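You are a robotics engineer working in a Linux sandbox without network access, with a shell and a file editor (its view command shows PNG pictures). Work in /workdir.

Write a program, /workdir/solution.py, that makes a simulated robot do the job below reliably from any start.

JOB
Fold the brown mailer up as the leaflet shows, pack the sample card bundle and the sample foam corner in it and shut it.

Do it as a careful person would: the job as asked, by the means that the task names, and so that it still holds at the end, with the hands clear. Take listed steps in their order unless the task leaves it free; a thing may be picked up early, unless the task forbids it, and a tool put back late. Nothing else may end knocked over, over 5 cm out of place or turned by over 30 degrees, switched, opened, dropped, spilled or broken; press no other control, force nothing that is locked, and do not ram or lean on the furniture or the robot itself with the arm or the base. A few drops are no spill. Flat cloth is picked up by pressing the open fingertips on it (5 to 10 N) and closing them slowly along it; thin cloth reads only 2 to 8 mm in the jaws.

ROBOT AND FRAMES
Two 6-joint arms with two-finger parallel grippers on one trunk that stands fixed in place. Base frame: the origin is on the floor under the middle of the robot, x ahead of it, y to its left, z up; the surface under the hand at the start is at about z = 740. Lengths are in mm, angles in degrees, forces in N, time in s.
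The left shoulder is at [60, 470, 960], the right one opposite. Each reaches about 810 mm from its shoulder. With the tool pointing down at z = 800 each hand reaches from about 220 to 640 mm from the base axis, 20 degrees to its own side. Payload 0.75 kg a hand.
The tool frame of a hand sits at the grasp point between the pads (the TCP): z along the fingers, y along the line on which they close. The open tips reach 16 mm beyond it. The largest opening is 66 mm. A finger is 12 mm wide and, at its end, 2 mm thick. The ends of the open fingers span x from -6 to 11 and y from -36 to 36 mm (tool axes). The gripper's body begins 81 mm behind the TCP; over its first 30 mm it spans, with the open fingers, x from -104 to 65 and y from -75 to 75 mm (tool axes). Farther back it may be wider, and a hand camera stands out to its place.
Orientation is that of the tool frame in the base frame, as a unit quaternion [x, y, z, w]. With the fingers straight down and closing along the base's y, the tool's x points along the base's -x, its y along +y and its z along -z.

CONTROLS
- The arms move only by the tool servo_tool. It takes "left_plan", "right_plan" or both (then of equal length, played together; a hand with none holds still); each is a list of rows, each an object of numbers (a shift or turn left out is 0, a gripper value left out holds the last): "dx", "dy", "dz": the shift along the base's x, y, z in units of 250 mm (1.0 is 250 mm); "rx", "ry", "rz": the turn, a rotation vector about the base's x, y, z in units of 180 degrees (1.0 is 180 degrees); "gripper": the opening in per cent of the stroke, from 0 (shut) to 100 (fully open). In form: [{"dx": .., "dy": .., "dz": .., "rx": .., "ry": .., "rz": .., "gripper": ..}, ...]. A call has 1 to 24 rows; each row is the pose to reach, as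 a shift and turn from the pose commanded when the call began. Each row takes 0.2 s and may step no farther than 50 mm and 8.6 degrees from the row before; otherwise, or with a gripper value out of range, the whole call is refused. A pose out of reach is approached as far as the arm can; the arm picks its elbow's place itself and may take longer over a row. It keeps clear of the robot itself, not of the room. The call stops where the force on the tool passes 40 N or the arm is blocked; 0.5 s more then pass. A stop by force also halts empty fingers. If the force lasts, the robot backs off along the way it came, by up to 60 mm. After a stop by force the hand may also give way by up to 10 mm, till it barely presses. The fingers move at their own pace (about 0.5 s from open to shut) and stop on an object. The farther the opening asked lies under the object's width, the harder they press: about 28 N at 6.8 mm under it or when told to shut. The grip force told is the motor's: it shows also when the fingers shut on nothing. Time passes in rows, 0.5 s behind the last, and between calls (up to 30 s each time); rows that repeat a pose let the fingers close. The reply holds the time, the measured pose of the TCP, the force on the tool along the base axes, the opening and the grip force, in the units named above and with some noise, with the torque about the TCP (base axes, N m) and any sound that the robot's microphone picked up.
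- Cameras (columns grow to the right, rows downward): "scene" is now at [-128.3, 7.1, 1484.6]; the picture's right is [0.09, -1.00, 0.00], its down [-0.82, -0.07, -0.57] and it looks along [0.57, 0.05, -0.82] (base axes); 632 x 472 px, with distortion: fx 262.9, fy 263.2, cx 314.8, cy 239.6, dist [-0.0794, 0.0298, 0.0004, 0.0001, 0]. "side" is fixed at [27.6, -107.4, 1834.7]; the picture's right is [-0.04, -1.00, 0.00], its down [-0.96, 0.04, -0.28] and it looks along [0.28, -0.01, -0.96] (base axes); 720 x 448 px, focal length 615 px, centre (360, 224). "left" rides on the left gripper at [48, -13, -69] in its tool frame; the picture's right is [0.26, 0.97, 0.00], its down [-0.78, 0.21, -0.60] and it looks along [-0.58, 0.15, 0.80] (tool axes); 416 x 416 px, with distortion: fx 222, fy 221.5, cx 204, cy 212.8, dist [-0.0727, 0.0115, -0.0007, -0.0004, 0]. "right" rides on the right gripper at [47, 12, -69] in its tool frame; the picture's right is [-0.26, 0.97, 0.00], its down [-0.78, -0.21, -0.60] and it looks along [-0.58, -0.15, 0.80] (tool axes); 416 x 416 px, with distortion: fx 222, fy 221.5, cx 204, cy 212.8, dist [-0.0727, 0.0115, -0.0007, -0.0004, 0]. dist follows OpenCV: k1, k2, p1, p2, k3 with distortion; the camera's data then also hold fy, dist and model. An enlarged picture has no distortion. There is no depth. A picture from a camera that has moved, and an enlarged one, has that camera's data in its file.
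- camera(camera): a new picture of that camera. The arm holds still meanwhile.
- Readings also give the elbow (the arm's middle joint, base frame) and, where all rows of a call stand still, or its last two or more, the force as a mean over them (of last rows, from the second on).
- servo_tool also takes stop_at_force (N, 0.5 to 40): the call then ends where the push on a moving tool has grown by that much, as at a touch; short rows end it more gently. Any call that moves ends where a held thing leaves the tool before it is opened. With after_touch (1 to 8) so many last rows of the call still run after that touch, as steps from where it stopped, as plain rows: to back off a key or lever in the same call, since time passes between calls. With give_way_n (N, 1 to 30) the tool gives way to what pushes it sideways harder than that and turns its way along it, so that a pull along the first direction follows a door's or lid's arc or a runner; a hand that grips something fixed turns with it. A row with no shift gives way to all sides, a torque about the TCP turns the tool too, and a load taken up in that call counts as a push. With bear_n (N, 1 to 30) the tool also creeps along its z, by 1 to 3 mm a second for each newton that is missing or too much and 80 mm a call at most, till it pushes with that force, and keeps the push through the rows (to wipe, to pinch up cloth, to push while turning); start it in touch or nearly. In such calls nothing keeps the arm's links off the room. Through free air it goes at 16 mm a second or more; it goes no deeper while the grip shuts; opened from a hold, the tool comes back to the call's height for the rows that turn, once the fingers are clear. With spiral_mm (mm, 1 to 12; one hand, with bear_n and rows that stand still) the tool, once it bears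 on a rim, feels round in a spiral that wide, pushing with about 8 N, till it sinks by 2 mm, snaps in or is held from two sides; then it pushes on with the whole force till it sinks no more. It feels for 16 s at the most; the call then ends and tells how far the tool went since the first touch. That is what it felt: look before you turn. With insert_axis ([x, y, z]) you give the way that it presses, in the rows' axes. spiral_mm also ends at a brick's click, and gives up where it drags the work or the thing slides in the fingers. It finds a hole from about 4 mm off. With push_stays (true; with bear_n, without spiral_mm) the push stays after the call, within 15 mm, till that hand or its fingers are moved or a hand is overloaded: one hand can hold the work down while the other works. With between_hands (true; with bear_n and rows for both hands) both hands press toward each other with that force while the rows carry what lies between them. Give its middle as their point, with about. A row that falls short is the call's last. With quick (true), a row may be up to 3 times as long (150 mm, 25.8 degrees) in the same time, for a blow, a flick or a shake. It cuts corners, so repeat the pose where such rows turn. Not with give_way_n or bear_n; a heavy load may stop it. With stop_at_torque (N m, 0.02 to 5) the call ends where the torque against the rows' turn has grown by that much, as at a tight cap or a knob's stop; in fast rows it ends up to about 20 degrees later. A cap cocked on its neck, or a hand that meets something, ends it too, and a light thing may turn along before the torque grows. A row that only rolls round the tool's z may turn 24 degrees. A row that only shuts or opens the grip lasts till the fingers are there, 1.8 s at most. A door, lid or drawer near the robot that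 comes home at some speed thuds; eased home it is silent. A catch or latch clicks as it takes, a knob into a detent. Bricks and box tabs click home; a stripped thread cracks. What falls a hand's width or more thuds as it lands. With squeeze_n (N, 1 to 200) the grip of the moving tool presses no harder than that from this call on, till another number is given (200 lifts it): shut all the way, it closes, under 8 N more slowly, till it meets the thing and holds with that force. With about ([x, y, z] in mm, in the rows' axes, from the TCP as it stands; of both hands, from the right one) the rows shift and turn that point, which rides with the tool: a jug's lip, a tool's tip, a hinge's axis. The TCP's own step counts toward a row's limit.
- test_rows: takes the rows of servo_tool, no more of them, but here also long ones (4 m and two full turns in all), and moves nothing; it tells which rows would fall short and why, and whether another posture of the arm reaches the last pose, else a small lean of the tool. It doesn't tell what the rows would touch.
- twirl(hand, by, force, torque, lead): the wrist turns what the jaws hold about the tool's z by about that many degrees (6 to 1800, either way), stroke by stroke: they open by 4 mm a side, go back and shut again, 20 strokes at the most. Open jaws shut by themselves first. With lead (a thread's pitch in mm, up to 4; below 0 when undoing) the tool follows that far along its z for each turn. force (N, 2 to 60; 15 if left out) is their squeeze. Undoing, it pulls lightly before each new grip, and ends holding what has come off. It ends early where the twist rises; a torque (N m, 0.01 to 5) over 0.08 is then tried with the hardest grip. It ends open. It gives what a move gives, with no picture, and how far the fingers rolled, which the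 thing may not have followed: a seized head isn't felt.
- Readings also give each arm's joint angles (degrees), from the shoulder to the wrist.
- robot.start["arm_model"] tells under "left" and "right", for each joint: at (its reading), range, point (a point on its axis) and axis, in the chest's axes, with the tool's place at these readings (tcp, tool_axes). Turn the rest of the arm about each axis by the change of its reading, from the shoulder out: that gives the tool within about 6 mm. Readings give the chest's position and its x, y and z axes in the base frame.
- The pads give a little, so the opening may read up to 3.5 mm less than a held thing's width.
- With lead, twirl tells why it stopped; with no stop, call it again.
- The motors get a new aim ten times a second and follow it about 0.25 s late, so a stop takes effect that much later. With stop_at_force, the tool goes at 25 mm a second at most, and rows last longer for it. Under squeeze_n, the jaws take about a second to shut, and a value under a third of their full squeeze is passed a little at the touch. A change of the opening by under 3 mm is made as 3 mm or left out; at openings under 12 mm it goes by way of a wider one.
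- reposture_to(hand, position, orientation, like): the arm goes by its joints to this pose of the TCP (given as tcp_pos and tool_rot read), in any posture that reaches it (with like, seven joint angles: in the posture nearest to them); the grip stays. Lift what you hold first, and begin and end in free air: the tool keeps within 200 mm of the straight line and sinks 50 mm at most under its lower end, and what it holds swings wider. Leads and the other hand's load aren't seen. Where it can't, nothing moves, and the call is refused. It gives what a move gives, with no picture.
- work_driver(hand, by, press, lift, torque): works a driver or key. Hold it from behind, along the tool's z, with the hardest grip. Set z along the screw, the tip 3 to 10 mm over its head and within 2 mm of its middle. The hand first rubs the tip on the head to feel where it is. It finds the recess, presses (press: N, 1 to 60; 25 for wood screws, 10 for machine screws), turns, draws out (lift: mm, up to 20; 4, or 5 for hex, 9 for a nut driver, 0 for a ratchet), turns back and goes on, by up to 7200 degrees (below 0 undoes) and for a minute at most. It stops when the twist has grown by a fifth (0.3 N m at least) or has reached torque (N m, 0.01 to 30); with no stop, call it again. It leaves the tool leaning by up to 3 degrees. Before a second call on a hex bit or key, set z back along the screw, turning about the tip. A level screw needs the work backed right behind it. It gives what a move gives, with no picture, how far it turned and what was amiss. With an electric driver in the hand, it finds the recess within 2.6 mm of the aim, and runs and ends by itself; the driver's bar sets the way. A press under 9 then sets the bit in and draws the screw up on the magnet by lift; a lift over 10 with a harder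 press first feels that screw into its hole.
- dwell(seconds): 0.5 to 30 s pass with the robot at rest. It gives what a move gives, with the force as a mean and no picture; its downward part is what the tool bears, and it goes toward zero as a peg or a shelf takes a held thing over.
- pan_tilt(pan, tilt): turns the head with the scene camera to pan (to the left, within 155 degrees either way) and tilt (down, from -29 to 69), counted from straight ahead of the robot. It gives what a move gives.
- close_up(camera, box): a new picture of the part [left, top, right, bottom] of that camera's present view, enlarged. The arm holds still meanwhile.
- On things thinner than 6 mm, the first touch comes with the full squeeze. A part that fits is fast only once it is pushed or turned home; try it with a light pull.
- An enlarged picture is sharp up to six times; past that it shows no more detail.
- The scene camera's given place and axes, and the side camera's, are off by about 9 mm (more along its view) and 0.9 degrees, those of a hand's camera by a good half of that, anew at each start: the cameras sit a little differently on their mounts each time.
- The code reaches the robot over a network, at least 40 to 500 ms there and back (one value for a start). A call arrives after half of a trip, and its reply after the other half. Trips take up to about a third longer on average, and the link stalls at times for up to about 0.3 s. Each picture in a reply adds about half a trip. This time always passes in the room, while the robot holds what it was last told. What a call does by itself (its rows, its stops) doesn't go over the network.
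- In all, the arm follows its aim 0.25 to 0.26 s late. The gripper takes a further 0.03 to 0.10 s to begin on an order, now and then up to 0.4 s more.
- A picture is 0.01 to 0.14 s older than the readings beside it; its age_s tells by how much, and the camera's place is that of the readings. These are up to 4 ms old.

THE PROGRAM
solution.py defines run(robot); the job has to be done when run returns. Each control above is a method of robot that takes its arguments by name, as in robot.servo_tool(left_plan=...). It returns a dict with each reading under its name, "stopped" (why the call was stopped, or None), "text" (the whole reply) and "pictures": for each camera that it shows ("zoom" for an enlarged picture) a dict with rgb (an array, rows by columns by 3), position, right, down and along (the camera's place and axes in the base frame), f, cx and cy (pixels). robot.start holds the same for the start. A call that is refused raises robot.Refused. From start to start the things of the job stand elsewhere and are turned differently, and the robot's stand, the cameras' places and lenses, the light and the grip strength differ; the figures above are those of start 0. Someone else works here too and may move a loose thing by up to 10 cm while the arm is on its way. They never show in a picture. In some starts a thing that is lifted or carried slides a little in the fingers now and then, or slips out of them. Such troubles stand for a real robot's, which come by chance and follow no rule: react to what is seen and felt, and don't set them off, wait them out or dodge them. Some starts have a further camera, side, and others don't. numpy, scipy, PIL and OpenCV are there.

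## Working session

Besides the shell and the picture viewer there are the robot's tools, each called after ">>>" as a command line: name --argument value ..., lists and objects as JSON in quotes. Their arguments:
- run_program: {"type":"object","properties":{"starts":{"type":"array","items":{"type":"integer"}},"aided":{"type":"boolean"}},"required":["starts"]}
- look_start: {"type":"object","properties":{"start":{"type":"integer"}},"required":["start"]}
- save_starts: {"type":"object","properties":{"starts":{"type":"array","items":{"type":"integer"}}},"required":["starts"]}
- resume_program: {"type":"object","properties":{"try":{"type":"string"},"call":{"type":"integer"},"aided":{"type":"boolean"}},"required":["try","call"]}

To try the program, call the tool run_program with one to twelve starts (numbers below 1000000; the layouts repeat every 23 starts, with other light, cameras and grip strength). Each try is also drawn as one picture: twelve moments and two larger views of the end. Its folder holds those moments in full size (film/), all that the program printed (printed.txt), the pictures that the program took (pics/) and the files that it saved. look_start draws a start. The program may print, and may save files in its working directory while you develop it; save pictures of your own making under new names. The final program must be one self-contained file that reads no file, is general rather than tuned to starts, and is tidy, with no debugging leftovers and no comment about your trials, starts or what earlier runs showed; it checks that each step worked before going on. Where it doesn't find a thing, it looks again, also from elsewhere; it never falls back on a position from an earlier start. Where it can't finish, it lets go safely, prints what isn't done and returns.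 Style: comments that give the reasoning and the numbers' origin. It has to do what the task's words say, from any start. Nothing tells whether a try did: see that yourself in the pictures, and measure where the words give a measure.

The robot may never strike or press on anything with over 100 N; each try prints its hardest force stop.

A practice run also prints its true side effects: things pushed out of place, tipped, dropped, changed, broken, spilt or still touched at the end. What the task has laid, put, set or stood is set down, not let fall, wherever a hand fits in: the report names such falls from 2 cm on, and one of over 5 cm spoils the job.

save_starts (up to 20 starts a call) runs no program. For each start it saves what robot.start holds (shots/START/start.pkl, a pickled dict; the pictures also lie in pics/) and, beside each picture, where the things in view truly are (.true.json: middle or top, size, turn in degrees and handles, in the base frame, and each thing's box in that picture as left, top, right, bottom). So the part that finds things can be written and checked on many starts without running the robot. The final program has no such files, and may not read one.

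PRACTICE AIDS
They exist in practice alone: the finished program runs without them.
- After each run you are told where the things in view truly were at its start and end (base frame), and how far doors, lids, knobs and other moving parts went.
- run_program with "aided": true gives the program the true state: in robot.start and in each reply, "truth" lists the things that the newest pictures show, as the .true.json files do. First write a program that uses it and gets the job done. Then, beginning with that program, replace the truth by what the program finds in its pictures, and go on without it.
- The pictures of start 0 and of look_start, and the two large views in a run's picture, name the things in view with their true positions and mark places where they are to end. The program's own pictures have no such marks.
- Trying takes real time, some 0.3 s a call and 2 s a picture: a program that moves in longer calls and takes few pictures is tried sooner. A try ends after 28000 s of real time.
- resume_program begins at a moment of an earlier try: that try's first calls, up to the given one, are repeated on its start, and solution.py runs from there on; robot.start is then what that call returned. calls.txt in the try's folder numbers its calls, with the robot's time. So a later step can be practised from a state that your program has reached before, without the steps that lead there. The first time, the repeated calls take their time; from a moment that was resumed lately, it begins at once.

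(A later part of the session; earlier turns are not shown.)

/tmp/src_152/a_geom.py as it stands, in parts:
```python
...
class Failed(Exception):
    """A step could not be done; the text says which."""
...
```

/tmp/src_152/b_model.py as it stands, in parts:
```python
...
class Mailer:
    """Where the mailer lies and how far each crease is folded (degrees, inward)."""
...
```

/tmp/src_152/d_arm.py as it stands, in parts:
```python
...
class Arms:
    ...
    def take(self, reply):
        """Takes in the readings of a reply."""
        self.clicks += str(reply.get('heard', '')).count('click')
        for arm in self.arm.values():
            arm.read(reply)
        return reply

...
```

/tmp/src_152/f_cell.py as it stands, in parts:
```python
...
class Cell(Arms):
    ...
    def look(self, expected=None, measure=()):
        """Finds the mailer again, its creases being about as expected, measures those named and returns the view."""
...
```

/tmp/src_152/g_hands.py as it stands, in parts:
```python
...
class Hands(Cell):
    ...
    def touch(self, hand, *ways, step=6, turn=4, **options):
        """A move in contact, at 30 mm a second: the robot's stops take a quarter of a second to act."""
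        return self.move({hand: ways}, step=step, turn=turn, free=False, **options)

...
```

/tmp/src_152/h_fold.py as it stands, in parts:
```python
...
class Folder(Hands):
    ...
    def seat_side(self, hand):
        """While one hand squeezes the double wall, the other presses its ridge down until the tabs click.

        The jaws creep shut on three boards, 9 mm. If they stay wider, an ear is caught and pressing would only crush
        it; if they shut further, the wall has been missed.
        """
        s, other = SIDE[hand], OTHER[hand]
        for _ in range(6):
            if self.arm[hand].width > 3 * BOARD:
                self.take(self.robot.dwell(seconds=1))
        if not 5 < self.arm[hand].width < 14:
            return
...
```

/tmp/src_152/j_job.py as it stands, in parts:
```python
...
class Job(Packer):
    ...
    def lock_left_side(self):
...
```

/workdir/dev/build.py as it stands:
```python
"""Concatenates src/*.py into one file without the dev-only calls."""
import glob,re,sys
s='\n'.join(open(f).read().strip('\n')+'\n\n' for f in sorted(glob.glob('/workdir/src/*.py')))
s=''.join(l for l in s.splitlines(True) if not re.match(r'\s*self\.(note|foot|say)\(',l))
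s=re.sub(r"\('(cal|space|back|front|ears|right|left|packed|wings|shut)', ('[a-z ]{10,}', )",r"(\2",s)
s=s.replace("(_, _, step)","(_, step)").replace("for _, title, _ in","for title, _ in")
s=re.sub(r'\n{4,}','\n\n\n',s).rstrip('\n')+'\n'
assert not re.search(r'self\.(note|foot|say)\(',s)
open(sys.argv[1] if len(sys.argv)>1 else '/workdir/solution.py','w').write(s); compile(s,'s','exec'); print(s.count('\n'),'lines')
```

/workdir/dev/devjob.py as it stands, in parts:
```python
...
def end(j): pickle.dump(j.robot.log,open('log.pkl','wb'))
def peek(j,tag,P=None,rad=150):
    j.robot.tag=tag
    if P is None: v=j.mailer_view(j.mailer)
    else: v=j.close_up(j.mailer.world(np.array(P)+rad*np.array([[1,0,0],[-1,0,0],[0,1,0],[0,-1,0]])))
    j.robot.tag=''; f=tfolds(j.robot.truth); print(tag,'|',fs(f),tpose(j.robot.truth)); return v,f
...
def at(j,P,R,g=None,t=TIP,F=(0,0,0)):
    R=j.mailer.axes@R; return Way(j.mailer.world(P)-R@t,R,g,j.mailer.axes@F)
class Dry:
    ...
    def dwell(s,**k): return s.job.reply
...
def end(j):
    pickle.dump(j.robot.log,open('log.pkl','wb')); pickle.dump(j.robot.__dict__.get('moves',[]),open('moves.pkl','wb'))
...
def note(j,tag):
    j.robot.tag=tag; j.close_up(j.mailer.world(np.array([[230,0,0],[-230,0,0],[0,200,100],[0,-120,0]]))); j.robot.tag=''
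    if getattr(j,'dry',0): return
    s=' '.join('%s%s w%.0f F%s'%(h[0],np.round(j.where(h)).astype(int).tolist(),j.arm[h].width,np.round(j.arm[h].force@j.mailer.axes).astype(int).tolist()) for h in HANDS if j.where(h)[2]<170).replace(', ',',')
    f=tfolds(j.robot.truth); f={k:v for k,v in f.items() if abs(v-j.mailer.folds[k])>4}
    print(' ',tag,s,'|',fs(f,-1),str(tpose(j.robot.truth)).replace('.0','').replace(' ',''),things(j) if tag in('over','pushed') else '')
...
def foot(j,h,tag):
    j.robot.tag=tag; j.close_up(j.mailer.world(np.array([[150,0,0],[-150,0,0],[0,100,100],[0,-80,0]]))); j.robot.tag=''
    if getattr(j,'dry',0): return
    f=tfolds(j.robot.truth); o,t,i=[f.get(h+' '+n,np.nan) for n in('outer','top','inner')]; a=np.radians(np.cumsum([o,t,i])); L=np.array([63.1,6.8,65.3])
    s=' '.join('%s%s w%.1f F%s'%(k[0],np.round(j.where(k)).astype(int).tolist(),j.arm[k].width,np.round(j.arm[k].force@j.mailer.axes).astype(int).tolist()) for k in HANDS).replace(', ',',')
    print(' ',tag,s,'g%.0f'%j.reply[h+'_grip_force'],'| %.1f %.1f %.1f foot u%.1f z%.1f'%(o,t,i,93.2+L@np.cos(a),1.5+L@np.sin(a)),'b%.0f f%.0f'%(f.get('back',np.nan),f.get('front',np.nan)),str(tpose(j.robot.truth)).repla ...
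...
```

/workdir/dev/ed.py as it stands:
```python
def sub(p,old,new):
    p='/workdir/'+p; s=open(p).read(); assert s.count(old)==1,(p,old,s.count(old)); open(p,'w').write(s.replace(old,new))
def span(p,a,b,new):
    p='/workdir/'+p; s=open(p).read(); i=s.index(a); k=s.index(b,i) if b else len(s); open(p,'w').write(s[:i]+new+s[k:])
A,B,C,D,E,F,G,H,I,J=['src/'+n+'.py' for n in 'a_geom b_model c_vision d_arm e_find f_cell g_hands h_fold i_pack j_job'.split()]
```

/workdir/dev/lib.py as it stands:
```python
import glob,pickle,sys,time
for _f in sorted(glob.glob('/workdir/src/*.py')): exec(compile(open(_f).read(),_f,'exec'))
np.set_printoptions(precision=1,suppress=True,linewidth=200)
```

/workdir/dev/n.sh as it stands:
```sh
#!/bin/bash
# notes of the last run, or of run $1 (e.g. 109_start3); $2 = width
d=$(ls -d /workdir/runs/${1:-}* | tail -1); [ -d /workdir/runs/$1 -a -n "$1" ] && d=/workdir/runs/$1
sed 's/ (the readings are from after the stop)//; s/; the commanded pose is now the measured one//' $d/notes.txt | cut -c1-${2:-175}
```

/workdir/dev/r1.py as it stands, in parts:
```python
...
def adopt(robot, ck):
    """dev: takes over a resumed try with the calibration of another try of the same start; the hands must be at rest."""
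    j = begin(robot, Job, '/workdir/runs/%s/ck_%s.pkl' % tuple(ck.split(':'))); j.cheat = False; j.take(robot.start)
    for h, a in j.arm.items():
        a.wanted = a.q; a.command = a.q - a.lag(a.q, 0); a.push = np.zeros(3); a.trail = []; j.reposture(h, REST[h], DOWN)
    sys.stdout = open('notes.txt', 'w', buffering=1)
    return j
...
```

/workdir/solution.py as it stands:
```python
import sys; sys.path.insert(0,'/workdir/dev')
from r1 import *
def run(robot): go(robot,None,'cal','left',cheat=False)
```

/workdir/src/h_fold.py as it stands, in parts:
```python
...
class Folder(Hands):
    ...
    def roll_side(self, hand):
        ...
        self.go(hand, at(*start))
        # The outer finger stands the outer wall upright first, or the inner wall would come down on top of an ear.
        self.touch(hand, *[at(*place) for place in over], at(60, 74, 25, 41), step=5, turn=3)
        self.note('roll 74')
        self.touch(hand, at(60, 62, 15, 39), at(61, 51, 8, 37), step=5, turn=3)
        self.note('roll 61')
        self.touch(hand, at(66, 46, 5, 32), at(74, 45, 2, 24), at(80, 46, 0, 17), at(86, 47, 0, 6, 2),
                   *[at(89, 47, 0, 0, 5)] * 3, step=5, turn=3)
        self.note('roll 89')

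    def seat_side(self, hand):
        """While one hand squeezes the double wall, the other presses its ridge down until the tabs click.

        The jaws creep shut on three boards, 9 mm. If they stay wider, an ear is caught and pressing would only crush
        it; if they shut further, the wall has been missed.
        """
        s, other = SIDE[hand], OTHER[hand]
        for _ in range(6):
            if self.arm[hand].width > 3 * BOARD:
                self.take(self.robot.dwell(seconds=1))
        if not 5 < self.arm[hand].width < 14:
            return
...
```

```bash
cd /workdir; sed -n 90,130p dev/devjob.py; grep -n "class Job" -B3 -A30 dev/lib.py | head -60; cat >> dev/r1.py <<'EOF'
def t12(robot, ck, tries=2):
    """dev: left wall from the roof state of another try."""
    out = sys.stdout; j = adopt(robot, ck); n = [0]; seat = j.seat_side
    def seat_side(hand):
        n[0] += 1
        seat(hand); j.note('seated'); peek(j, 'seated', (-90, 0, 40), 110)
        if n[0] >= tries and j.arm[hand].width > 14 and j.clicks == c0: raise Failed('still')
    j.seat_side = seat_side; c0 = j.clicks
    try:
        j.mailer = Mailer(388, 5, -87, j.mailer.folds).but({'left outer': 50, 'left top': 39, 'left inner': 71, 'left wing': 0})
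        j.look({}, ['left outer', 'back']); peek(j, 'roof', (-90, 0, 40), 110)
        j.lock_left_side(); print('LOCKED L', file=out)
    except Failed as e: print('FAILED', e, file=out)
    finally: sys.stdout = out; end(j)
EOF
printf "import sys; sys.path.insert(0,'/workdir/dev')\nfrom r1 import *\ndef run(robot): t12(robot,'154_start850:right')\n" > solution.py
```

```text
def end(j):
    pickle.dump(j.robot.log,open('log.pkl','wb')); pickle.dump(j.robot.__dict__.get('moves',[]),open('moves.pkl','wb'))
def tf(j,n=None,P=(0,-60,30),r=110):
    j.close_up(j.mailer.world(np.array(P)+r*np.array([[1,0,0],[-1,0,0],[0,1,0],[0,-1,0]]))); f=tfolds(j.robot.truth)
    return f.get(n,np.nan) if n else fs(f)
def hover(j,h,w,tol=0.8):
    a=j.arm[h]; off=np.zeros(3)
    for k in range(4):
        j.move({h:[Way(w.p+off,w.R,w.opening)]},free=k==0); e=w.p-a.pose()[0]
        if np.abs(e[:2]).max()<tol: break
        off=off+e*[1,1,0]
    return j.mailer.axes.T@off
def relook(j,tag='look'):
    v,f=peek(j,tag); j.mailer=j.fit_mailer(v,j.mailer.but(f))[0]
def wait(j,s): j.take(j.robot.dwell(seconds=s))
def note(j,tag):
    j.robot.tag=tag; j.close_up(j.mailer.world(np.array([[230,0,0],[-230,0,0],[0,200,100],[0,-120,0]]))); j.robot.tag=''
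    if getattr(j,'dry',0): return
    s=' '.join('%s%s w%.0f F%s'%(h[0],np.round(j.where(h)).astype(int).tolist(),j.arm[h].width,np.round(j.arm[h].force@j.mailer.axes).astype(int).tolist()) for h in HANDS if j.where(h)[2]<170).replace(', ',',')
    f=tfolds(j.robot.truth); f={k:v for k,v in f.items() if abs(v-j.mailer.folds[k])>4}
    print(' ',tag,s,'|',fs(f,-1),str(tpose(j.robot.truth)).replace('.0','').replace(' ',''),things(j) if tag in('over','pushed') else '')
Hands.note=note
def relook(j,tag='look',dryf=None):
    if getattr(j,'dry',0): j.mailer=j.mailer.but(dryf); return
    j.robot.tag=tag; v=j.mailer_view(j.mailer); j.robot.tag=''; f=tfolds(j.robot.truth); m,c,s=j.fit_mailer(v,j.mailer.but(f),slack=14); j.mailer=m
    print(tag,'|',fs(f),tpose(j.robot.truth),'fit %.0f %.0f %.1f n%d %.2f'%(m.x,m.y,m.yaw,c,s))
def fold(j,**f):
    j.mailer=j.mailer.but({k.replace('_',' '):v for k,v in f.items()})

def need(j,name,lo,hi=999):
    if getattr(j,'dry',0): return
    v=tfolds(j.robot.truth).get(name)
    if v is not None and not lo<=v<=hi: raise Failed('%s=%.0f'%(name,v))

def resync(j):
    if getattr(j,'dry',0):
        for a in j.arm.values(): a.synced=True
        return
    L=pickle.load(open('/workdir/runs/051_start12/ck_ri.pkl','rb'))['job']['arm']
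    for h in HANDS: j.arm[h].lag_terms=L[h].lag_terms; j.arm[h].lag_doubt=L[h].lag_doubt; j.reposture(h,REST[h],DOWN)
def foot(j,h,tag):
```

>>> resume_program --try "153_start850" --call 515 --aided true

```text
start 850: the program ran to its end; ended at 1094 s after 63 calls; force stops 1, the hardest at 40 N; side effects: sample box left side is still touched; sample box left inner is still touched; picture: runs/155_start850/film.png
truly, at the start (base frame, mm): brown mailer middle [274.0, -75.0, 741.0], turned -64.0 degrees; sample card bundle middle [377.0, 243.0, 748.0], turned 7.0 degrees; brown mailer inside top [277.0, -73.0, 743.0], turned -64.0 degrees; sample foam corner middle [283.0, -391.0, 748.0], turned -101.0 degrees; brown mailer left back ear middle [302.0, 66.0, 741.0], turned to 0.0 degrees (shut 90.0, open 0.0); brown mailer left lid wing middle [385.0, 96.0, 741.0], turned to 0.0 degrees (shut 90.0, open 0.0); brown mailer right inner wall middle [358.0, -250.0, 741.0], turned to 0.0 degrees (shut 90.0, open 0.0); brown mailer back wall middle [353.0, -36.0, 741.0], turned to -0.0 degrees (shut 90.0, open 0.0); brown mailer right wall top middle [343.0, -219.0, 741.0], turned to 0.0 degrees (shut 90.0, open 0.0); brown mailer lid middle [431.0, 1.0, 741.0], turned to -0.0 degrees (shut 90.0, open 0.0); brown mailer right outer wall middle [328.0, -187.0, 741.0], turned to -0.0 degrees (shut 90.0, open 0.0); brown mailer right front ear middle [246.0, -216.0, 741.0], turned to -0.0 degrees (shut 90.0, open 0.0); brown mailer left outer wall middle [219.0, 38.0, 741.0], turned to -0.0 degrees (shut 90.0, open 0.0); brown mailer left wall top middle [204.0, 69.0, 741.0], turned to 0.0 degrees (shut 90.0, open 0.0); brown mailer right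 back ear middle [402.0, -140.0, 741.0], turned to 0.0 degrees (shut 90.0, open 0.0); brown mailer tuck flap middle [505.0, 37.0, 741.0], turned to -0.0 degrees (shut 90.0, open 0.0)
truly, at the end (base frame, mm): brown mailer middle [392.0, 6.0, 741.0], turned -88.0 degrees; sample card bundle middle [369.0, 439.0, 748.0], turned -30.0 degrees; brown mailer inside top [396.0, 6.0, 743.0], turned -88.0 degrees; sample foam corner middle [283.0, -391.0, 748.0], turned -101.0 degrees; brown mailer left wall top middle [388.0, 97.0, 805.0], turned to 88.9 degrees (shut 90.0, open 0.0); brown mailer left inner wall middle [389.0, 85.0, 775.0], turned to 75.7 degrees (shut 90.0, open 0.0); brown mailer left outer wall middle [388.0, 100.0, 773.0], turned to 89.0 degrees (shut 90.0, open 0.0); brown mailer left back ear middle [421.0, 97.0, 773.0], turned to 89.4 degrees (shut 90.0, open 0.0); brown mailer left front ear middle [356.0, 95.0, 772.0], turned to 89.4 degrees (shut 90.0, open 0.0); brown mailer left lid wing middle [452.0, 113.0, 859.0], turned to -2.8 degrees (shut 90.0, open 0.0); brown mailer right wall top middle [395.0, -84.0, 804.0], turned to 93.0 degrees (shut 90.0, open 0.0); brown mailer back wall middle [450.0, 8.0, 773.0], turned to 87.3 degrees (shut 90.0, open 0.0); brown mailer front wall middle [334.0, 4.0, 773.0], turned to 88.1 degrees (shut 90.0, open 0.0); brown mailer right front ear middle [362.0, -85.0, 772.0], turned to 89.5 degrees (shut 90.0, open 0.0); brown mailer right lid wing middle [459.0, -97.0, 860.0], turned to -1.3 degrees (shut 90.0, open 0.0); brown mailer lid middle [455.0, 8.0, 859.0], turned to -1.2 degrees (shut 90.0, open 0.0)
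truly, parts that move: brown mailer left back ear turns from 90 (shut) to 0 (open) degrees: 0 at the start, -2.1 to 155.3 on the way, 89.4 at the end; brown mailer left lid wing turns from 90 (shut) to 0 (open) degrees: 0 at the start, -14 to 47.5 on the way, -2.8 at the end; brown mailer right inner wall turns from 90 (shut) to 0 (open) degrees: 0 at the start, 0 to 129.2 on the way, 86.3 at the end; brown mailer back wall turns from 90 (shut) to 0 (open) degrees: -0 at the start, -0.5 to 124.2 on the way, 87.3 at the end; brown mailer right wall top turns from 90 (shut) to 0 (open) degrees: 0 at the start, -0.4 to 95 on the way, 93 at the end; brown mailer lid turns from 90 (shut) to 0 (open) degrees: -0 at the start, -12.5 to 6.8 on the way, -1.2 at the end; brown mailer right outer wall turns from 90 (shut) to 0 (open) degrees: -0 at the start, -0 to 90.5 on the way, 89.6 at the end; brown mailer right front ear turns from 90 (shut) to 0 (open) degrees: -0 at the start, -50.8 to 170.7 on the way, 89.5 at the end
FAILED still
```

```bash
cd /workdir; dev/n.sh 155_start850 190; ls runs/155_start850/pics | grep png | tr '\n' ' '
```

```text
#482 look 397 10 -87 (+0 +3 +1 t0) lo=51/50 back=85/nan ~ lt=39/53 li=71/42
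roof | lbe=84 lfe=89 li=42 lo=50 lt=53 lw=-3 rfe=90 ri=86 ro=90 rt=93 [397.0, 7.0, -88.0, 0]
  roll 74 l[-82,12,63] w41 F[-3,-2,1] r[46,4,5] w0 F[-1,1,30] | lbe=89 lfe=89 li=43 lo=83 lt=55 [396,7,-88,0] 
  roll 61 l[-80,11,49] w35 F[-3,-2,2] r[46,4,5] w0 F[-2,2,30] | lbe=89 li=56 lo=86 lt=73 [396,7,-88,0] 
  roll 89 l[-87,12,45] w15 F[4,4,6] r[46,4,5] w0 F[-1,1,29] | lbe=89 lo=89 lt=93 [396,7,-88,0] 
  seated l[-86,9,46] w15 F[2,1,8] r[130,-51,118] w0 F[-1,0,-1] | lbe=89 lo=89 lt=90 lid=-1 [395,6,-88,0] 
seated | back=87 front=88 lbe=89 li=74 lo=89 lt=90 lw=-3 rfe=90 ro=90 rt=93 [395.0, 6.0, -88.0, 0]
#513 look 395 9 -88 (+0 +1 +0 t0) lw=-4/-3 ~ lt=90/54 li=90/43 lo=90/50
#514 look 395 10 -87 (+0 +2 +1 t0) lw=-2/-3 ~ lt=39/54 li=71/43
#515 look 395 10 -87 (+0 +2 +1 t0) lw=-2/-3 ~ lt=39/54 li=71/43
#516 look 395 10 -87 (+0 +2 +1 t0) lw=-2/-3 ~ lt=2/54 li=64/43
    misfits 76.78 0.0 0.0 6.05
#517 look 395 10 -87 (+0 +2 +1 t0) lo=51/50 back=86/nan ~ lt=39/54 li=71/43
  roll 74 l[-81,11,63] w41 F[-3,-1,1] r[48,5,5] w0 F[-3,1,28] | lbe=89 lfe=89 li=43 lo=83 lt=54 [394,6,-88,0] 
  roll 61 l[-79,12,50] w38 F[-1,-1,4] r[48,6,6] w0 F[-3,3,28] | lbe=89 li=56 lo=84 lt=70 [394,6,-88,0] 
  roll 89 l[-85,11,46] w15 F[5,3,7] r[48,6,6] w0 F[-4,3,28] | lbe=89 lo=89 lt=92 [394,6,-88,0] 
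  seated l[-86,9,46] w14 F[2,1,8] r[132,-50,120] w0 F[-1,0,-1] | lbe=89 li=76 lo=89 lt=89 [392,6,-88,0] 
seated | back=87 front=88 lbe=89 li=76 lo=89 lt=89 lw=-3 rfe=90 ro=90 rt=93 [392.0, 6.0, -88.0, 0]
572_zoom.png 575_zoom.png 576_zoom.png 582_zoom.png 587_zoom.png 589_zoom.png 591_zoom.png 601_zoom.png 602_zoom.png 607_zoom.png 608_zoom.png 609_zoom.png 610_zoom.png 612_zoom.png 617_zoom.png 622_zoom.png 624_zoom.png 626_zoom.png 636_zoom.png 637_zoom.png 
```

```bash
cd /workdir; grep -n "def foot" -A10 dev/devjob.py; cat > /tmp/e1.py <<'EOF'
from ed import *
sub(H, """        self.note('roll 89')
""", """        self.note('roll 89')
        if 13.5 < self.arm[hand].width < 20:
            # Where the top strip has folded down early, the tabs stand on the base short of their slots. A squeeze at
            # the wall's foot has the leverage to drive them on.
            self.touch(hand, at(77, 47, 0, 24), at(71, 16, 0, 34))
            self.foot(hand, 'low')
            self.touch(hand, at(80, 16, 0, 16), *[at(89, 16, 0, 0)] * 6)
            self.foot(hand, 'low shut')
            self.touch(hand, *[at(89, 22, 0, 0)] * 6)
            self.foot(hand, 'low lifted')
            self.touch(hand, at(81, 22, 0, 18), at(81, 47, 0, 18), *[at(89, 47, 0, 0, 5)] * 3)
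            self.foot(hand, 'high again')
""")
EOF
cd dev; PYTHONPATH=.:$PYTHONPATH python3 /tmp/e1.py; cd ..; printf "import sys; sys.path.insert(0,'/workdir/dev')\nfrom r1 import *\ndef run(robot): t12(robot,'154_start850:right',1)\n" > solution.py
```

```text
130:def foot(j,h,tag):
131-    j.robot.tag=tag; j.close_up(j.mailer.world(np.array([[150,0,0],[-150,0,0],[0,100,100],[0,-80,0]]))); j.robot.tag=''
132-    if getattr(j,'dry',0): return
133-    f=tfolds(j.robot.truth); o,t,i=[f.get(h+' '+n,np.nan) for n in('outer','top','inner')]; a=np.radians(np.cumsum([o,t,i])); L=np.array([63.1,6.8,65.3])
134-    s=' '.join('%s%s w%.1f F%s'%(k[0],np.round(j.where(k)).astype(int).tolist(),j.arm[k].width,np.round(j.arm[k].force@j.mailer.axes).astype(int).tolist()) for k in HANDS).replace(', ',',')
135-    print(' ',tag,s,'g%.0f'%j.reply[h+'_grip_force'],'| %.1f %.1f %.1f foot u%.1f z%.1f'%(o,t,i,93.2+L@np.cos(a),1.5+L@np.sin(a)),'b%.0f f%.0f'%(f.get('back',np.nan),f.get('front',np.nan)),str(tpose(j.robot.truth)).replace('.0','').replace(' ',''))
136-Hands.foot=foot
137-
138-def say(j,*a): print('   ',*[np.round(x,2) if isinstance(x,(float,np.floating)) else x for x in a])
139-Arms.say=say
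140-def things(j):
```

>>> resume_program --try "153_start850" --call 515 --aided true

```text
start 850: the program ran to its end; ended at 1082 s after 61 calls; force stops 0; side effects: none; picture: runs/156_start850/film.png
truly, at the start (base frame, mm): brown mailer middle [274.0, -75.0, 741.0], turned -64.0 degrees; sample card bundle middle [377.0, 243.0, 748.0], turned 7.0 degrees; brown mailer inside top [277.0, -73.0, 743.0], turned -64.0 degrees; sample foam corner middle [283.0, -391.0, 748.0], turned -101.0 degrees; brown mailer left back ear middle [302.0, 66.0, 741.0], turned to 0.0 degrees (shut 90.0, open 0.0); brown mailer left lid wing middle [385.0, 96.0, 741.0], turned to 0.0 degrees (shut 90.0, open 0.0); brown mailer right inner wall middle [358.0, -250.0, 741.0], turned to 0.0 degrees (shut 90.0, open 0.0); brown mailer back wall middle [353.0, -36.0, 741.0], turned to -0.0 degrees (shut 90.0, open 0.0); brown mailer right wall top middle [343.0, -219.0, 741.0], turned to 0.0 degrees (shut 90.0, open 0.0); brown mailer lid middle [431.0, 1.0, 741.0], turned to -0.0 degrees (shut 90.0, open 0.0); brown mailer right outer wall middle [328.0, -187.0, 741.0], turned to -0.0 degrees (shut 90.0, open 0.0); brown mailer right front ear middle [246.0, -216.0, 741.0], turned to -0.0 degrees (shut 90.0, open 0.0); brown mailer left outer wall middle [219.0, 38.0, 741.0], turned to -0.0 degrees (shut 90.0, open 0.0); brown mailer left wall top middle [204.0, 69.0, 741.0], turned to 0.0 degrees (shut 90.0, open 0.0); brown mailer right back ear middle [402.0, -140.0, 741.0], turned to 0.0 degrees (shut 90.0, open 0.0); brown mailer tuck flap middle [505.0, 37.0, 741.0], turned to -0.0 degrees (shut 90.0, open 0.0)
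truly, at the end (base frame, mm): brown mailer middle [394.0, 7.0, 742.0], turned -87.0 degrees; sample card bundle middle [369.0, 439.0, 748.0], turned -30.0 degrees; brown mailer inside top [398.0, 7.0, 743.0], turned -87.0 degrees; sample foam corner middle [283.0, -391.0, 748.0], turned -101.0 degrees; mailer leaflet middle [601.0, -377.0, 873.0], turned -88.0 degrees; brown mailer left lid wing middle [450.0, 115.0, 860.0], turned to -2.8 degrees (shut 90.0, open 0.0); brown mailer left wall top middle [390.0, 97.0, 804.0], turned to 95.0 degrees (shut 90.0, open 0.0); brown mailer left front ear middle [358.0, 96.0, 772.0], turned to 89.5 degrees (shut 90.0, open 0.0); brown mailer left outer wall middle [390.0, 101.0, 773.0], turned to 89.6 degrees (shut 90.0, open 0.0); brown mailer right lid wing middle [459.0, -95.0, 860.0], turned to -1.3 degrees (shut 90.0, open 0.0); brown mailer left inner wall middle [390.0, 94.0, 773.0], turned to 85.4 degrees (shut 90.0, open 0.0); brown mailer right wall top middle [399.0, -83.0, 804.0], turned to 93.0 degrees (shut 90.0, open 0.0); brown mailer left back ear middle [422.0, 99.0, 772.0], turned to 89.5 degrees (shut 90.0, open 0.0); brown mailer right outer wall middle [399.0, -86.0, 773.0], turned to 89.6 degrees (shut 90.0, open 0.0); brown mailer right inner wall middle [398.0, -79.0, 773.0], turned to 86.4 degrees (shut 90.0, open 0.0); brown mailer tuck flap middle [456.0, 10.0, 942.0], turned to 0.1 degrees (shut 90.0, open 0.0)
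truly, parts that move: brown mailer left back ear turns from 90 (shut) to 0 (open) degrees: 0 at the start, 0 to 90.1 on the way, 89.5 at the end; brown mailer left lid wing turns from 90 (shut) to 0 (open) degrees: 0 at the start, -2.9 to 0 on the way, -2.8 at the end; brown mailer right inner wall turns from 90 (shut) to 0 (open) degrees: 0 at the start, 0 to 86.4 on the way, 86.4 at the end; brown mailer back wall turns from 90 (shut) to 0 (open) degrees: -0 at the start, -0 to 89.2 on the way, 89.2 at the end; brown mailer right wall top turns from 90 (shut) to 0 (open) degrees: 0 at the start, 0 to 93.1 on the way, 93 at the end; brown mailer lid turns from 90 (shut) to 0 (open) degrees: -0 at the start, -1.3 to -0 on the way, -1 at the end; brown mailer right outer wall turns from 90 (shut) to 0 (open) degrees: -0 at the start, -0 to 89.6 on the way, 89.6 at the end; brown mailer right front ear turns from 90 (shut) to 0 (open) degrees: -0 at the start, -0 to 89.5 on the way, 89.5 at the end
LOCKED L
```

```bash
cd /workdir; dev/n.sh 156_start850 190
```

```text
#482 look 397 10 -87 (+0 +3 +1 t0) lo=51/50 back=85/nan ~ lt=39/53 li=71/42
roof | lbe=84 lfe=89 li=42 lo=50 lt=53 lw=-3 ri=86 ro=90 rt=93 [397.0, 7.0, -88.0, 0]
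  roll 74 l[-81,11,64] w41 F[-3,-2,2] r[46,2,5] w0 F[-2,1,30] | lbe=89 lfe=89 li=42 lo=84 lt=54 lid=-1 [397,7,-88,0] 
  roll 61 l[-80,12,48] w37 F[-3,-2,1] r[46,2,5] w0 F[-2,2,30] | lbe=89 lfe=89 li=55 lo=85 lt=74 lid=-1 [397,7,-88,0] 
  roll 89 l[-87,12,46] w15 F[4,3,6] r[46,2,5] w0 F[-2,2,29] | lbe=89 lfe=89 lo=89 lid=-1 [397,7,-88,0] 
  low l[-86,8,17] w34.6 F[0,-1,4] r[46,2,5] w0.0 F[-1,2,29] g1 | 89.1 nan 69.0 foot unan znan b87 f88 [397,7,-88,0]
  low shut l[-90,7,17] w8.6 F[0,-2,0] r[46,2,5] w0.0 F[-1,0,31] g14 | 90.0 nan 109.9 foot unan znan b87 f88 [396,7,-88,0]
  low lifted l[-89,7,17] w8.6 F[3,3,-8] r[46,2,5] w0.0 F[0,-1,32] g13 | 90.0 nan 109.8 foot unan znan b87 f88 [396,7,-88,0]
  high again l[-90,9,44] w8.3 F[2,2,6] r[46,2,5] w0.0 F[-4,2,27] g33 | 89.9 72.0 108.2 foot u87.0 z1.4 b87 f87 [396,7,-88,0]
  over l[-89,8,44] w8 F[3,0,7] r[-95,-39,83] w0 F[1,0,1] | lbe=90 lfe=90 li=108 lo=90 lt=72 lid=-1 [395,6,-88,0]  c[-430, -9, 8] yaw57 t0 f[395, -132, 8] yaw-14 t0
HEARD 514 click, click
  eased l[-89,8,42] w9.4 F[4,2,4] r[-95,-39,73] w0.0 F[-3,0,26] g4 | 90.4 81.4 99.0 foot u86.9 z0.3 b89 f89 [396,7,-87,0]
  opened l[-87,10,49] w20.3 F[0,0,-1] r[-95,-39,73] w0.0 F[-3,1,26] g0 | 90.4 81.4 97.9 foot u85.7 z0.3 b89 f89 [396,7,-87,0]
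  seated l[-87,11,49] w20 F[0,0,-2] r[-2,-102,147] w0 F[-1,1,-1] | back=89 lbe=90 lfe=90 li=98 lo=90 lt=81 lid=-1 [396,5,-87,0] 
seated | back=89 front=89 lbe=90 lfe=90 li=98 lo=90 lt=81 lw=-3 ri=86 rt=93 [396.0, 5.0, -87.0, 0]
#529 look 397 8 -87 (+1 +3 +0 t0) lw=-4/-3 
#530 look 397 8 -86 (+1 +3 +1 t0) lw=-2/-3 ~ lt=39/81 lo=51/90 li=71/98
#531 look 397 8 -86 (+1 +3 +1 t0) lw=-2/-3 ~ lt=39/81 lo=50/90 li=71/98
#532 look 397 8 -86 (+1 +3 +1 t0) lw=-2/-3 ~ lt=2/81 lo=50/90 li=64/98
    misfits 11.23 43.32 43.73 42.19
#540 look 395 11 -87 (+1 +4 +0 t0)  
```

```bash
cd /workdir; cat > /tmp/e1.py <<'EOF'
from ed import *
span(H, "        if 13.5 < self.arm[hand].width < 20:", "    def seat_side", '''        if 3.5 * BOARD < self.creep_shut(hand) < 20:
            # If the top strip folds down early, the tabs stand on the base short of their slots. A squeeze at the
            # wall's foot has 2.5 times the leverage to drive them on.
            self.touch(hand, at(77, 47, 0, 24), at(71, 16, 0, 34))
            self.touch(hand, at(80, 16, 0, 16), *[at(89, 16, 0, 0)] * 6)
            self.foot(hand, 'low shut')
            self.touch(hand, at(81, 18, 0, 18), at(81, 47, 0, 18), *[at(89, 47, 0, 0, 5)] * 3)
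            self.foot(hand, 'high again')

    def creep_shut(self, hand):
        """Gives the jaws time to close on the double wall's three boards, 9 mm, and returns their opening."""
        for _ in range(6):
            if self.arm[hand].width > 3 * BOARD:
                self.take(self.robot.dwell(seconds=1))
        return self.arm[hand].width

''')
span(H, "        The jaws creep shut on three boards", "            return\n        middle", '''        If the jaws stay wide, an ear is caught and pressing would only crush it; if they shut on less than two boards,
        the wall has been missed.
        """
        s, other = SIDE[hand], OTHER[hand]
        if not 5 < self.creep_shut(hand) < 14:
''')
EOF
cd dev; PYTHONPATH=.:$PYTHONPATH python3 /tmp/e1.py; cd ..; diff /tmp/src_152/h_fold.py src/h_fold.py; grep -n "^BOARD" src/*.py
cat >> dev/r1.py <<'EOF'
def force_low(j):
    creep = j.creep_shut; n = [0]
    def c(hand):
        n[0] += 1; t = j.reply['time']; w0 = j.arm[hand].width; w = creep(hand); print('   creep', hand, w0, w, round(j.reply['time'] - t, 1))
        return 15 if n[0] % 2 else w
    j.creep_shut = c
EOF
printf "import sys; sys.path.insert(0,'/workdir/dev')\nfrom r1 import *\ndef run(robot): go(robot,None,'cal','left',cheat=False,setup=lambda j:(force_low(j),setattr(j,'note',lambda t:0)))\n" > solution.py
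```

```text
390a391,405
>         if 3.5 * BOARD < self.creep_shut(hand) < 20:
>             # If the top strip folds down early, the tabs stand on the base short of their slots. A squeeze at the
>             # wall's foot has 2.5 times the leverage to drive them on.
>             self.touch(hand, at(77, 47, 0, 24), at(71, 16, 0, 34))
>             self.touch(hand, at(80, 16, 0, 16), *[at(89, 16, 0, 0)] * 6)
>             self.foot(hand, 'low shut')
>             self.touch(hand, at(81, 18, 0, 18), at(81, 47, 0, 18), *[at(89, 47, 0, 0, 5)] * 3)
>             self.foot(hand, 'high again')
> 
>     def creep_shut(self, hand):
>         """Gives the jaws time to close on the double wall's three boards, 9 mm, and returns their opening."""
>         for _ in range(6):
>             if self.arm[hand].width > 3 * BOARD:
>                 self.take(self.robot.dwell(seconds=1))
>         return self.arm[hand].width
395,396c410,411
<         The jaws creep shut on three boards, 9 mm. If they stay wider, an ear is caught and pressing would only crush
<         it; if they shut further, the wall has been missed.
---
>         If the jaws stay wide, an ear is caught and pressing would only crush it; if they shut on less than two boards,
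>         the wall has been missed.
399,402c414
<         for _ in range(6):
<             if self.arm[hand].width > 3 * BOARD:
<                 self.take(self.robot.dwell(seconds=1))
<         if not 5 < self.arm[hand].width < 14:
---
>         if not 5 < self.creep_shut(hand) < 14:
src/b_model.py:3:BOARD = 3.0                          # thickness
```

>>> run_program --starts '[845,839]' --aided true

```text
start 845: the program ran to its end; ended at 1025 s after 502 calls; force stops 1, the hardest at 40 N; side effects: none; picture: runs/157_start845/film.png
truly, at the start (base frame, mm): brown mailer middle [248.0, 89.0, 741.0], turned -111.0 degrees; sample card bundle middle [371.0, 436.0, 748.0], turned 152.0 degrees; brown mailer inside top [251.0, 88.0, 743.0], turned -111.0 degrees; sample foam corner middle [351.0, -303.0, 748.0], turned -146.0 degrees; brown mailer right lid wing middle [374.0, -71.0, 741.0], turned to 0.0 degrees (shut 90.0, open 0.0); brown mailer right back ear middle [289.0, -49.0, 741.0], turned to 0.0 degrees (shut 90.0, open 0.0); brown mailer lid middle [411.0, 28.0, 741.0], turned to -0.0 degrees (shut 90.0, open 0.0); brown mailer back wall middle [330.0, 58.0, 741.0], turned to -0.0 degrees (shut 90.0, open 0.0); brown mailer right outer wall middle [204.0, -28.0, 741.0], turned to -0.0 degrees (shut 90.0, open 0.0); brown mailer tuck flap middle [489.0, -1.0, 741.0], turned to -0.0 degrees (shut 90.0, open 0.0); brown mailer right wall top middle [192.0, -61.0, 741.0], turned to 0.0 degrees (shut 90.0, open 0.0); brown mailer right inner wall middle [180.0, -93.0, 741.0], turned to 0.0 degrees (shut 90.0, open 0.0); brown mailer left lid wing middle [448.0, 126.0, 741.0], turned to 0.0 degrees (shut 90.0, open 0.0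); brown mailer left back ear middle [369.0, 166.0, 741.0], turned to 0.0 degrees (shut 90.0, open 0.0); brown mailer left inner wall middle [316.0, 271.0, 741.0], turned to 0.0 degrees (shut 90.0, open 0.0); brown mailer left wall top middle [304.0, 239.0, 741.0], turned to 0.0 degrees (shut 90.0, open 0.0)
truly, at the end (base frame, mm): brown mailer middle [382.0, 13.0, 742.0], turned -89.0 degrees; sample card bundle middle [371.0, 436.0, 748.0], turned 152.0 degrees; brown mailer inside top [386.0, 13.0, 743.0], turned -89.0 degrees; sample foam corner middle [351.0, -303.0, 748.0], turned -146.0 degrees; brown mailer left lid wing middle [443.0, 119.0, 860.0], turned to -2.4 degrees (shut 90.0, open 0.0); brown mailer left wall top middle [381.0, 103.0, 804.0], turned to 95.0 degrees (shut 90.0, open 0.0); brown mailer right lid wing middle [444.0, -92.0, 860.0], turned to -1.4 degrees (shut 90.0, open 0.0); brown mailer left front ear middle [349.0, 103.0, 772.0], turned to 89.5 degrees (shut 90.0, open 0.0); brown mailer left outer wall middle [381.0, 106.0, 773.0], turned to 89.6 degrees (shut 90.0, open 0.0); brown mailer left inner wall middle [381.0, 100.0, 773.0], turned to 85.4 degrees (shut 90.0, open 0.0); brown mailer right wall top middle [383.0, -77.0, 804.0], turned to 93.6 degrees (shut 90.0, open 0.0); brown mailer left back ear middle [413.0, 103.0, 772.0], turned to 89.5 degrees (shut 90.0, open 0.0); mailer leaflet middle [609.0, -227.0, 873.0], turned -95.0 degrees; brown mailer right outer wall middle [383.0, -81.0, 773.0], turned to 89.6 degrees (shut 90.0, open 0.0); brown mailer right inner wall middle [383.0, -74.0, 773.0], turned to 85.7 degrees (shut 90.0, open 0.0); brown mailer right back ear middle [415.0, -77.0, 772.0], turned to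 89.5 degrees (shut 90.0, open 0.0)
truly, parts that move: brown mailer right lid wing turns from 90 (shut) to 0 (open) degrees: 0 at the start, -3.6 to 4.1 on the way, -1.4 at the end; brown mailer right back ear turns from 90 (shut) to 0 (open) degrees: 0 at the start, -3.3 to 158.7 on the way, 89.5 at the end; brown mailer lid turns from 90 (shut) to 0 (open) degrees: -0 at the start, -13.3 to 49.5 on the way, -2.7 at the end; brown mailer back wall turns from 90 (shut) to 0 (open) degrees: -0 at the start, -1.7 to 124.3 on the way, 89.2 at the end; brown mailer right outer wall turns from 90 (shut) to 0 (open) degrees: -0 at the start, -0 to 90.5 on the way, 89.6 at the end; brown mailer tuck flap turns from 90 (shut) to 0 (open) degrees: -0 at the start, -0 to 0.2 on the way, 0.2 at the end; brown mailer right wall top turns from 90 (shut) to 0 (open) degrees: 0 at the start, -0.6 to 95 on the way, 93.6 at the end; brown mailer right inner wall turns from 90 (shut) to 0 (open) degrees: 0 at the start, 0 to 130.7 on the way, 85.7 at the end

start 839: the program ran to its end; ended at 1031 s after 518 calls; force stops 1, the hardest at 46 N; side effects: none; picture: runs/157_start839/film.png
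truly, at the start (base frame, mm): brown mailer middle [231.0, -14.0, 741.0], turned -101.0 degrees; sample card bundle middle [314.0, 298.0, 748.0], turned 176.0 degrees; brown mailer inside top [235.0, -14.0, 743.0], turned -101.0 degrees; sample foam corner middle [380.0, -275.0, 748.0], turned 168.0 degrees; brown mailer right back ear middle [294.0, -143.0, 741.0], turned to 0.0 degrees (shut 90.0, open 0.0); brown mailer right lid wing middle [382.0, -151.0, 741.0], turned to 0.0 degrees (shut 90.0, open 0.0); brown mailer left inner wall middle [269.0, 177.0, 741.0], turned to 0.0 degrees (shut 90.0, open 0.0); brown mailer left wall top middle [262.0, 143.0, 741.0], turned to 0.0 degrees (shut 90.0, open 0.0); brown mailer back wall middle [318.0, -31.0, 741.0], turned to -0.0 degrees (shut 90.0, open 0.0); brown mailer left outer wall middle [255.0, 109.0, 741.0], turned to -0.0 degrees (shut 90.0, open 0.0); brown mailer left back ear middle [338.0, 83.0, 741.0], turned to 0.0 degrees (shut 90.0, open 0.0); brown mailer lid middle [402.0, -47.0, 741.0], turned to -0.0 degrees (shut 90.0, open 0.0); brown mailer right outer wall middle [207.0, -136.0, 741.0], turned to -0.0 degrees (shut 90.0, open 0.0); brown mailer right wall top middle [200.0, -170.0, 741.0], turned to 0.0 degrees (shut 90.0, open 0.0); brown mailer right inner wall middle [194.0, -204.0, 741.0], turned to 0.0 degrees (shut 90.0, open 0.0); brown mailer left front ear middle [168.0, 116.0, 741.0], turned to -0.0 degrees (shut 90.0, open 0.0)
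truly, at the end (base frame, mm): brown mailer middle [382.0, 10.0, 742.0], turned -91.0 degrees; sample card bundle middle [370.0, 445.0, 748.0], turned -30.0 degrees; brown mailer inside top [386.0, 10.0, 743.0], turned -91.0 degrees; sample foam corner middle [366.0, -361.0, 748.0], turned -149.0 degrees; mailer leaflet middle [595.0, -372.0, 873.0], turned -96.0 degrees; brown mailer left lid wing middle [444.0, 114.0, 860.0], turned to -3.0 degrees (shut 90.0, open 0.0); brown mailer left wall top middle [383.0, 100.0, 804.0], turned to 94.9 degrees (shut 90.0, open 0.0); brown mailer right lid wing middle [442.0, -96.0, 860.0], turned to -4.3 degrees (shut 90.0, open 0.0); brown mailer left front ear middle [352.0, 101.0, 772.0], turned to 89.5 degrees (shut 90.0, open 0.0); brown mailer left outer wall middle [383.0, 104.0, 773.0], turned to 89.6 degrees (shut 90.0, open 0.0); brown mailer right wall top middle [381.0, -80.0, 804.0], turned to 93.6 degrees (shut 90.0, open 0.0); brown mailer left inner wall middle [383.0, 97.0, 773.0], turned to 85.4 degrees (shut 90.0, open 0.0); brown mailer left back ear middle [415.0, 100.0, 772.0], turned to 89.5 degrees (shut 90.0, open 0.0); brown mailer right outer wall middle [381.0, -83.0, 773.0], turned to 89.6 degrees (shut 90.0, open 0.0); brown mailer right inner wall middle [381.0, -76.0, 773.0], turned to 85.8 degrees (shut 90.0, open 0.0); brown mailer tuck flap middle [444.0, 9.0, 942.0], turned to 0.1 degrees (shut 90.0, open 0.0)
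truly, parts that move: brown mailer right back ear turns from 90 (shut) to 0 (open) degrees: 0 at the start, -3.6 to 156.5 on the way, 89.5 at the end; brown mailer right lid wing turns from 90 (shut) to 0 (open) degrees: 0 at the start, -4.5 to 0.7 on the way, -4.3 at the end; brown mailer left inner wall turns from 90 (shut) to 0 (open) degrees: 0 at the start, -0.7 to 134.6 on the way, 85.4 at the end; brown mailer left wall top turns from 90 (shut) to 0 (open) degrees: 0 at the start, -0.7 to 95 on the way, 94.9 at the end; brown mailer back wall turns from 90 (shut) to 0 (open) degrees: -0 at the start, -0 to 121.6 on the way, 89.3 at the end; brown mailer left outer wall turns from 90 (shut) to 0 (open) degrees: -0 at the start, -0.1 to 90.5 on the way, 89.6 at the end; brown mailer left back ear turns from 90 (shut) to 0 (open) degrees: 0 at the start, -3.6 to 157.3 on the way, 89.5 at the end; brown mailer lid turns from 90 (shut) to 0 (open) degrees: -0 at the start, -11.3 to 51.6 on the way, -1.1 at the end
```

```bash
cd /workdir; for s in 845 839; do dev/n.sh 157_start$s 170 | sed -n '/CK ears/,$p' | grep -v "look\|drag"; done
```

```text
CK ears 341
   creep right 14.6 8.5 6.9
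  low shut l[-91,20,18] w2.0 F[0,0,24] r[89,8,15] w8.3 F[-4,1,-3] g22 | 90.4 57.9 121.6 foot u86.9 z2.9 b91 fnan [381,14,-90,0]
  high again l[-90,20,18] w2.0 F[0,1,23] r[88,7,42] w8.5 F[-3,2,2] g24 | 90.5 54.6 123.5 foot u85.5 z3.2 b91 fnan [381,14,-90,0]
   creep right 8.0 8.0 0.0
HEARD 400 click, click
  eased l[96,-42,74] w0.0 F[2,1,27] r[90,5,38] w9.4 F[-3,1,3] g3 | 90.2 79.8 100.5 foot u86.9 z0.5 b85 f87 [383,13,-91,0]
  opened l[96,-42,74] w0.0 F[0,-2,30] r[86,10,49] w20.4 F[0,0,-2] g0 | 90.2 80.0 100.4 foot u87.0 z0.5 b87 f88 [383,13,-91,0]
    misfits 2.24 105.89 41.7 39.78
CK right 428
   creep left 14.0 8.5 10.3
  low shut l[-90,10,15] w8.3 F[2,1,-3] r[46,2,6] w0.0 F[-3,1,31] g20 | 90.4 58.1 121.3 foot u86.7 z2.9 b88 f88 [382,10,-91,0]
  high again l[-89,9,43] w9.4 F[2,2,3] r[46,2,6] w0.0 F[-3,2,29] g23 | 90.5 50.3 125.2 foot u82.8 z3.8 b88 f88 [382,10,-91,0]
   creep left 8.0 8.0 0.0
HEARD 476 click, click
  eased l[-91,7,40] w9.5 F[2,1,3] r[-97,-41,73] w0.0 F[0,-1,27] g3 | 90.2 80.7 99.7 foot u86.9 z0.4 b89 f89 [383,11,-89,0]
  opened l[-89,11,48] w20.4 F[-1,0,-2] r[-96,-42,72] w0.0 F[0,0,30] g0 | 90.3 80.8 99.6 foot u86.9 z0.4 b89 f89 [383,11,-89,0]
    misfits 8.19 89.96 41.44 39.91
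CK left 502
CK ears 361
   creep right 13.3 8.8 5.2
  low shut l[-91,19,19] w2.0 F[-2,-2,28] r[91,9,15] w8.2 F[-1,-1,1] g29 | 90.4 57.5 122.0 foot u86.9 z2.9 b91 fnan [383,12,-90,0]
  high again l[-90,19,19] w2.0 F[-1,-2,25] r[90,9,42] w8.5 F[1,1,4] g31 | 90.5 53.7 124.1 foot u85.2 z3.3 b92 fnan [383,12,-90,0]
   creep right 7.8 7.8 0.0
  eased l[98,-39,74] w0.0 F[0,-1,27] r[91,8,40] w9.2 F[-3,3,3] g4 | 90.0 71.5 108.6 foot u86.9 z1.5 b82 f82 [385,12,-91,0]
  opened l[98,-39,72] w0.0 F[-3,-1,26] r[88,11,49] w20.1 F[0,0,-1] g0 | 90.0 78.6 100.7 foot u85.7 z0.6 b83 f83 [385,12,-91,0]
HEARD 423 click, click
  pressed 25 l[98,-39,73] w0.0 F[0,-1,31] r[88,12,50] w20.1 F[-1,0,-1] g0 | 90.1 81.6 98.8 foot u86.9 z0.3 b83 f87 [385,12,-91,0]
    misfits 0.02 158.79 45.06 73.63
CK right 447
   creep left 13.3 8.2 8.6
  low shut l[-90,9,15] w8.2 F[2,2,-1] r[48,3,4] w0.0 F[1,-1,33] g31 | 90.4 57.8 121.7 foot u86.9 z2.9 b88 f88 [383,8,-91,0]
  high again l[-89,8,46] w9.2 F[-1,-1,8] r[48,3,4] w0.0 F[-1,1,30] g31 | 90.5 48.2 126.3 foot u81.8 z4.0 b88 f88 [384,8,-91,0]
   creep left 7.8 7.8 0.0
HEARD 494 click, click
  eased l[-90,8,42] w9.5 F[2,2,6] r[-95,-38,72] w0.0 F[-1,-1,28] g4 | 89.9 83.5 96.9 foot u86.9 z0.1 b89 f89 [383,8,-91,0]
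  opened l[-89,11,49] w20.4 F[0,1,-1] r[-95,-38,71] w0.0 F[-1,-1,28] g0 | 89.9 83.7 96.7 foot u86.9 z0.1 b89 f89 [383,8,-91,0]
    misfits 10.26 86.81 39.01 37.2
CK left 518
```

```bash
cd /workdir; python3 dev/build.py; python3 dev/lint.py solution.py | grep -v '^unused'; awk 'length>120' solution.py; cp solution.py /tmp/solution_158.py; rm -rf /tmp/src_158; cp -r src /tmp/src_158; diff /tmp/solution_152.py solution.py; grep -nE "self\.(note|say|foot)\(|open\(|pickle|truth" solution.py
```

```text
2442 lines
1632a1633,1645
>         if 3.5 * BOARD < self.creep_shut(hand) < 20:
>             # If the top strip folds down early, the tabs stand on the base short of their slots. A squeeze at the
>             # wall's foot has 2.5 times the leverage to drive them on.
>             self.touch(hand, at(77, 47, 0, 24), at(71, 16, 0, 34))
>             self.touch(hand, at(80, 16, 0, 16), *[at(89, 16, 0, 0)] * 6)
>             self.touch(hand, at(81, 18, 0, 18), at(81, 47, 0, 18), *[at(89, 47, 0, 0, 5)] * 3)
> 
>     def creep_shut(self, hand):
>         """Gives the jaws time to close on the double wall's three boards, 9 mm, and returns their opening."""
>         for _ in range(6):
>             if self.arm[hand].width > 3 * BOARD:
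>                 self.take(self.robot.dwell(seconds=1))
>         return self.arm[hand].width
1637,1638c1650,1651
<         The jaws creep shut on three boards, 9 mm. If they stay wider, an ear is caught and pressing would only crush
<         it; if they shut further, the wall has been missed.
---
>         If the jaws stay wide, an ear is caught and pressing would only crush it; if they shut on less than two boards,
>         the wall has been missed.
1641,1644c1654
<         for _ in range(6):
<             if self.arm[hand].width > 3 * BOARD:
<                 self.take(self.robot.dwell(seconds=1))
<         if not 5 < self.arm[hand].width < 14:
---
>         if not 5 < self.creep_shut(hand) < 14:
```

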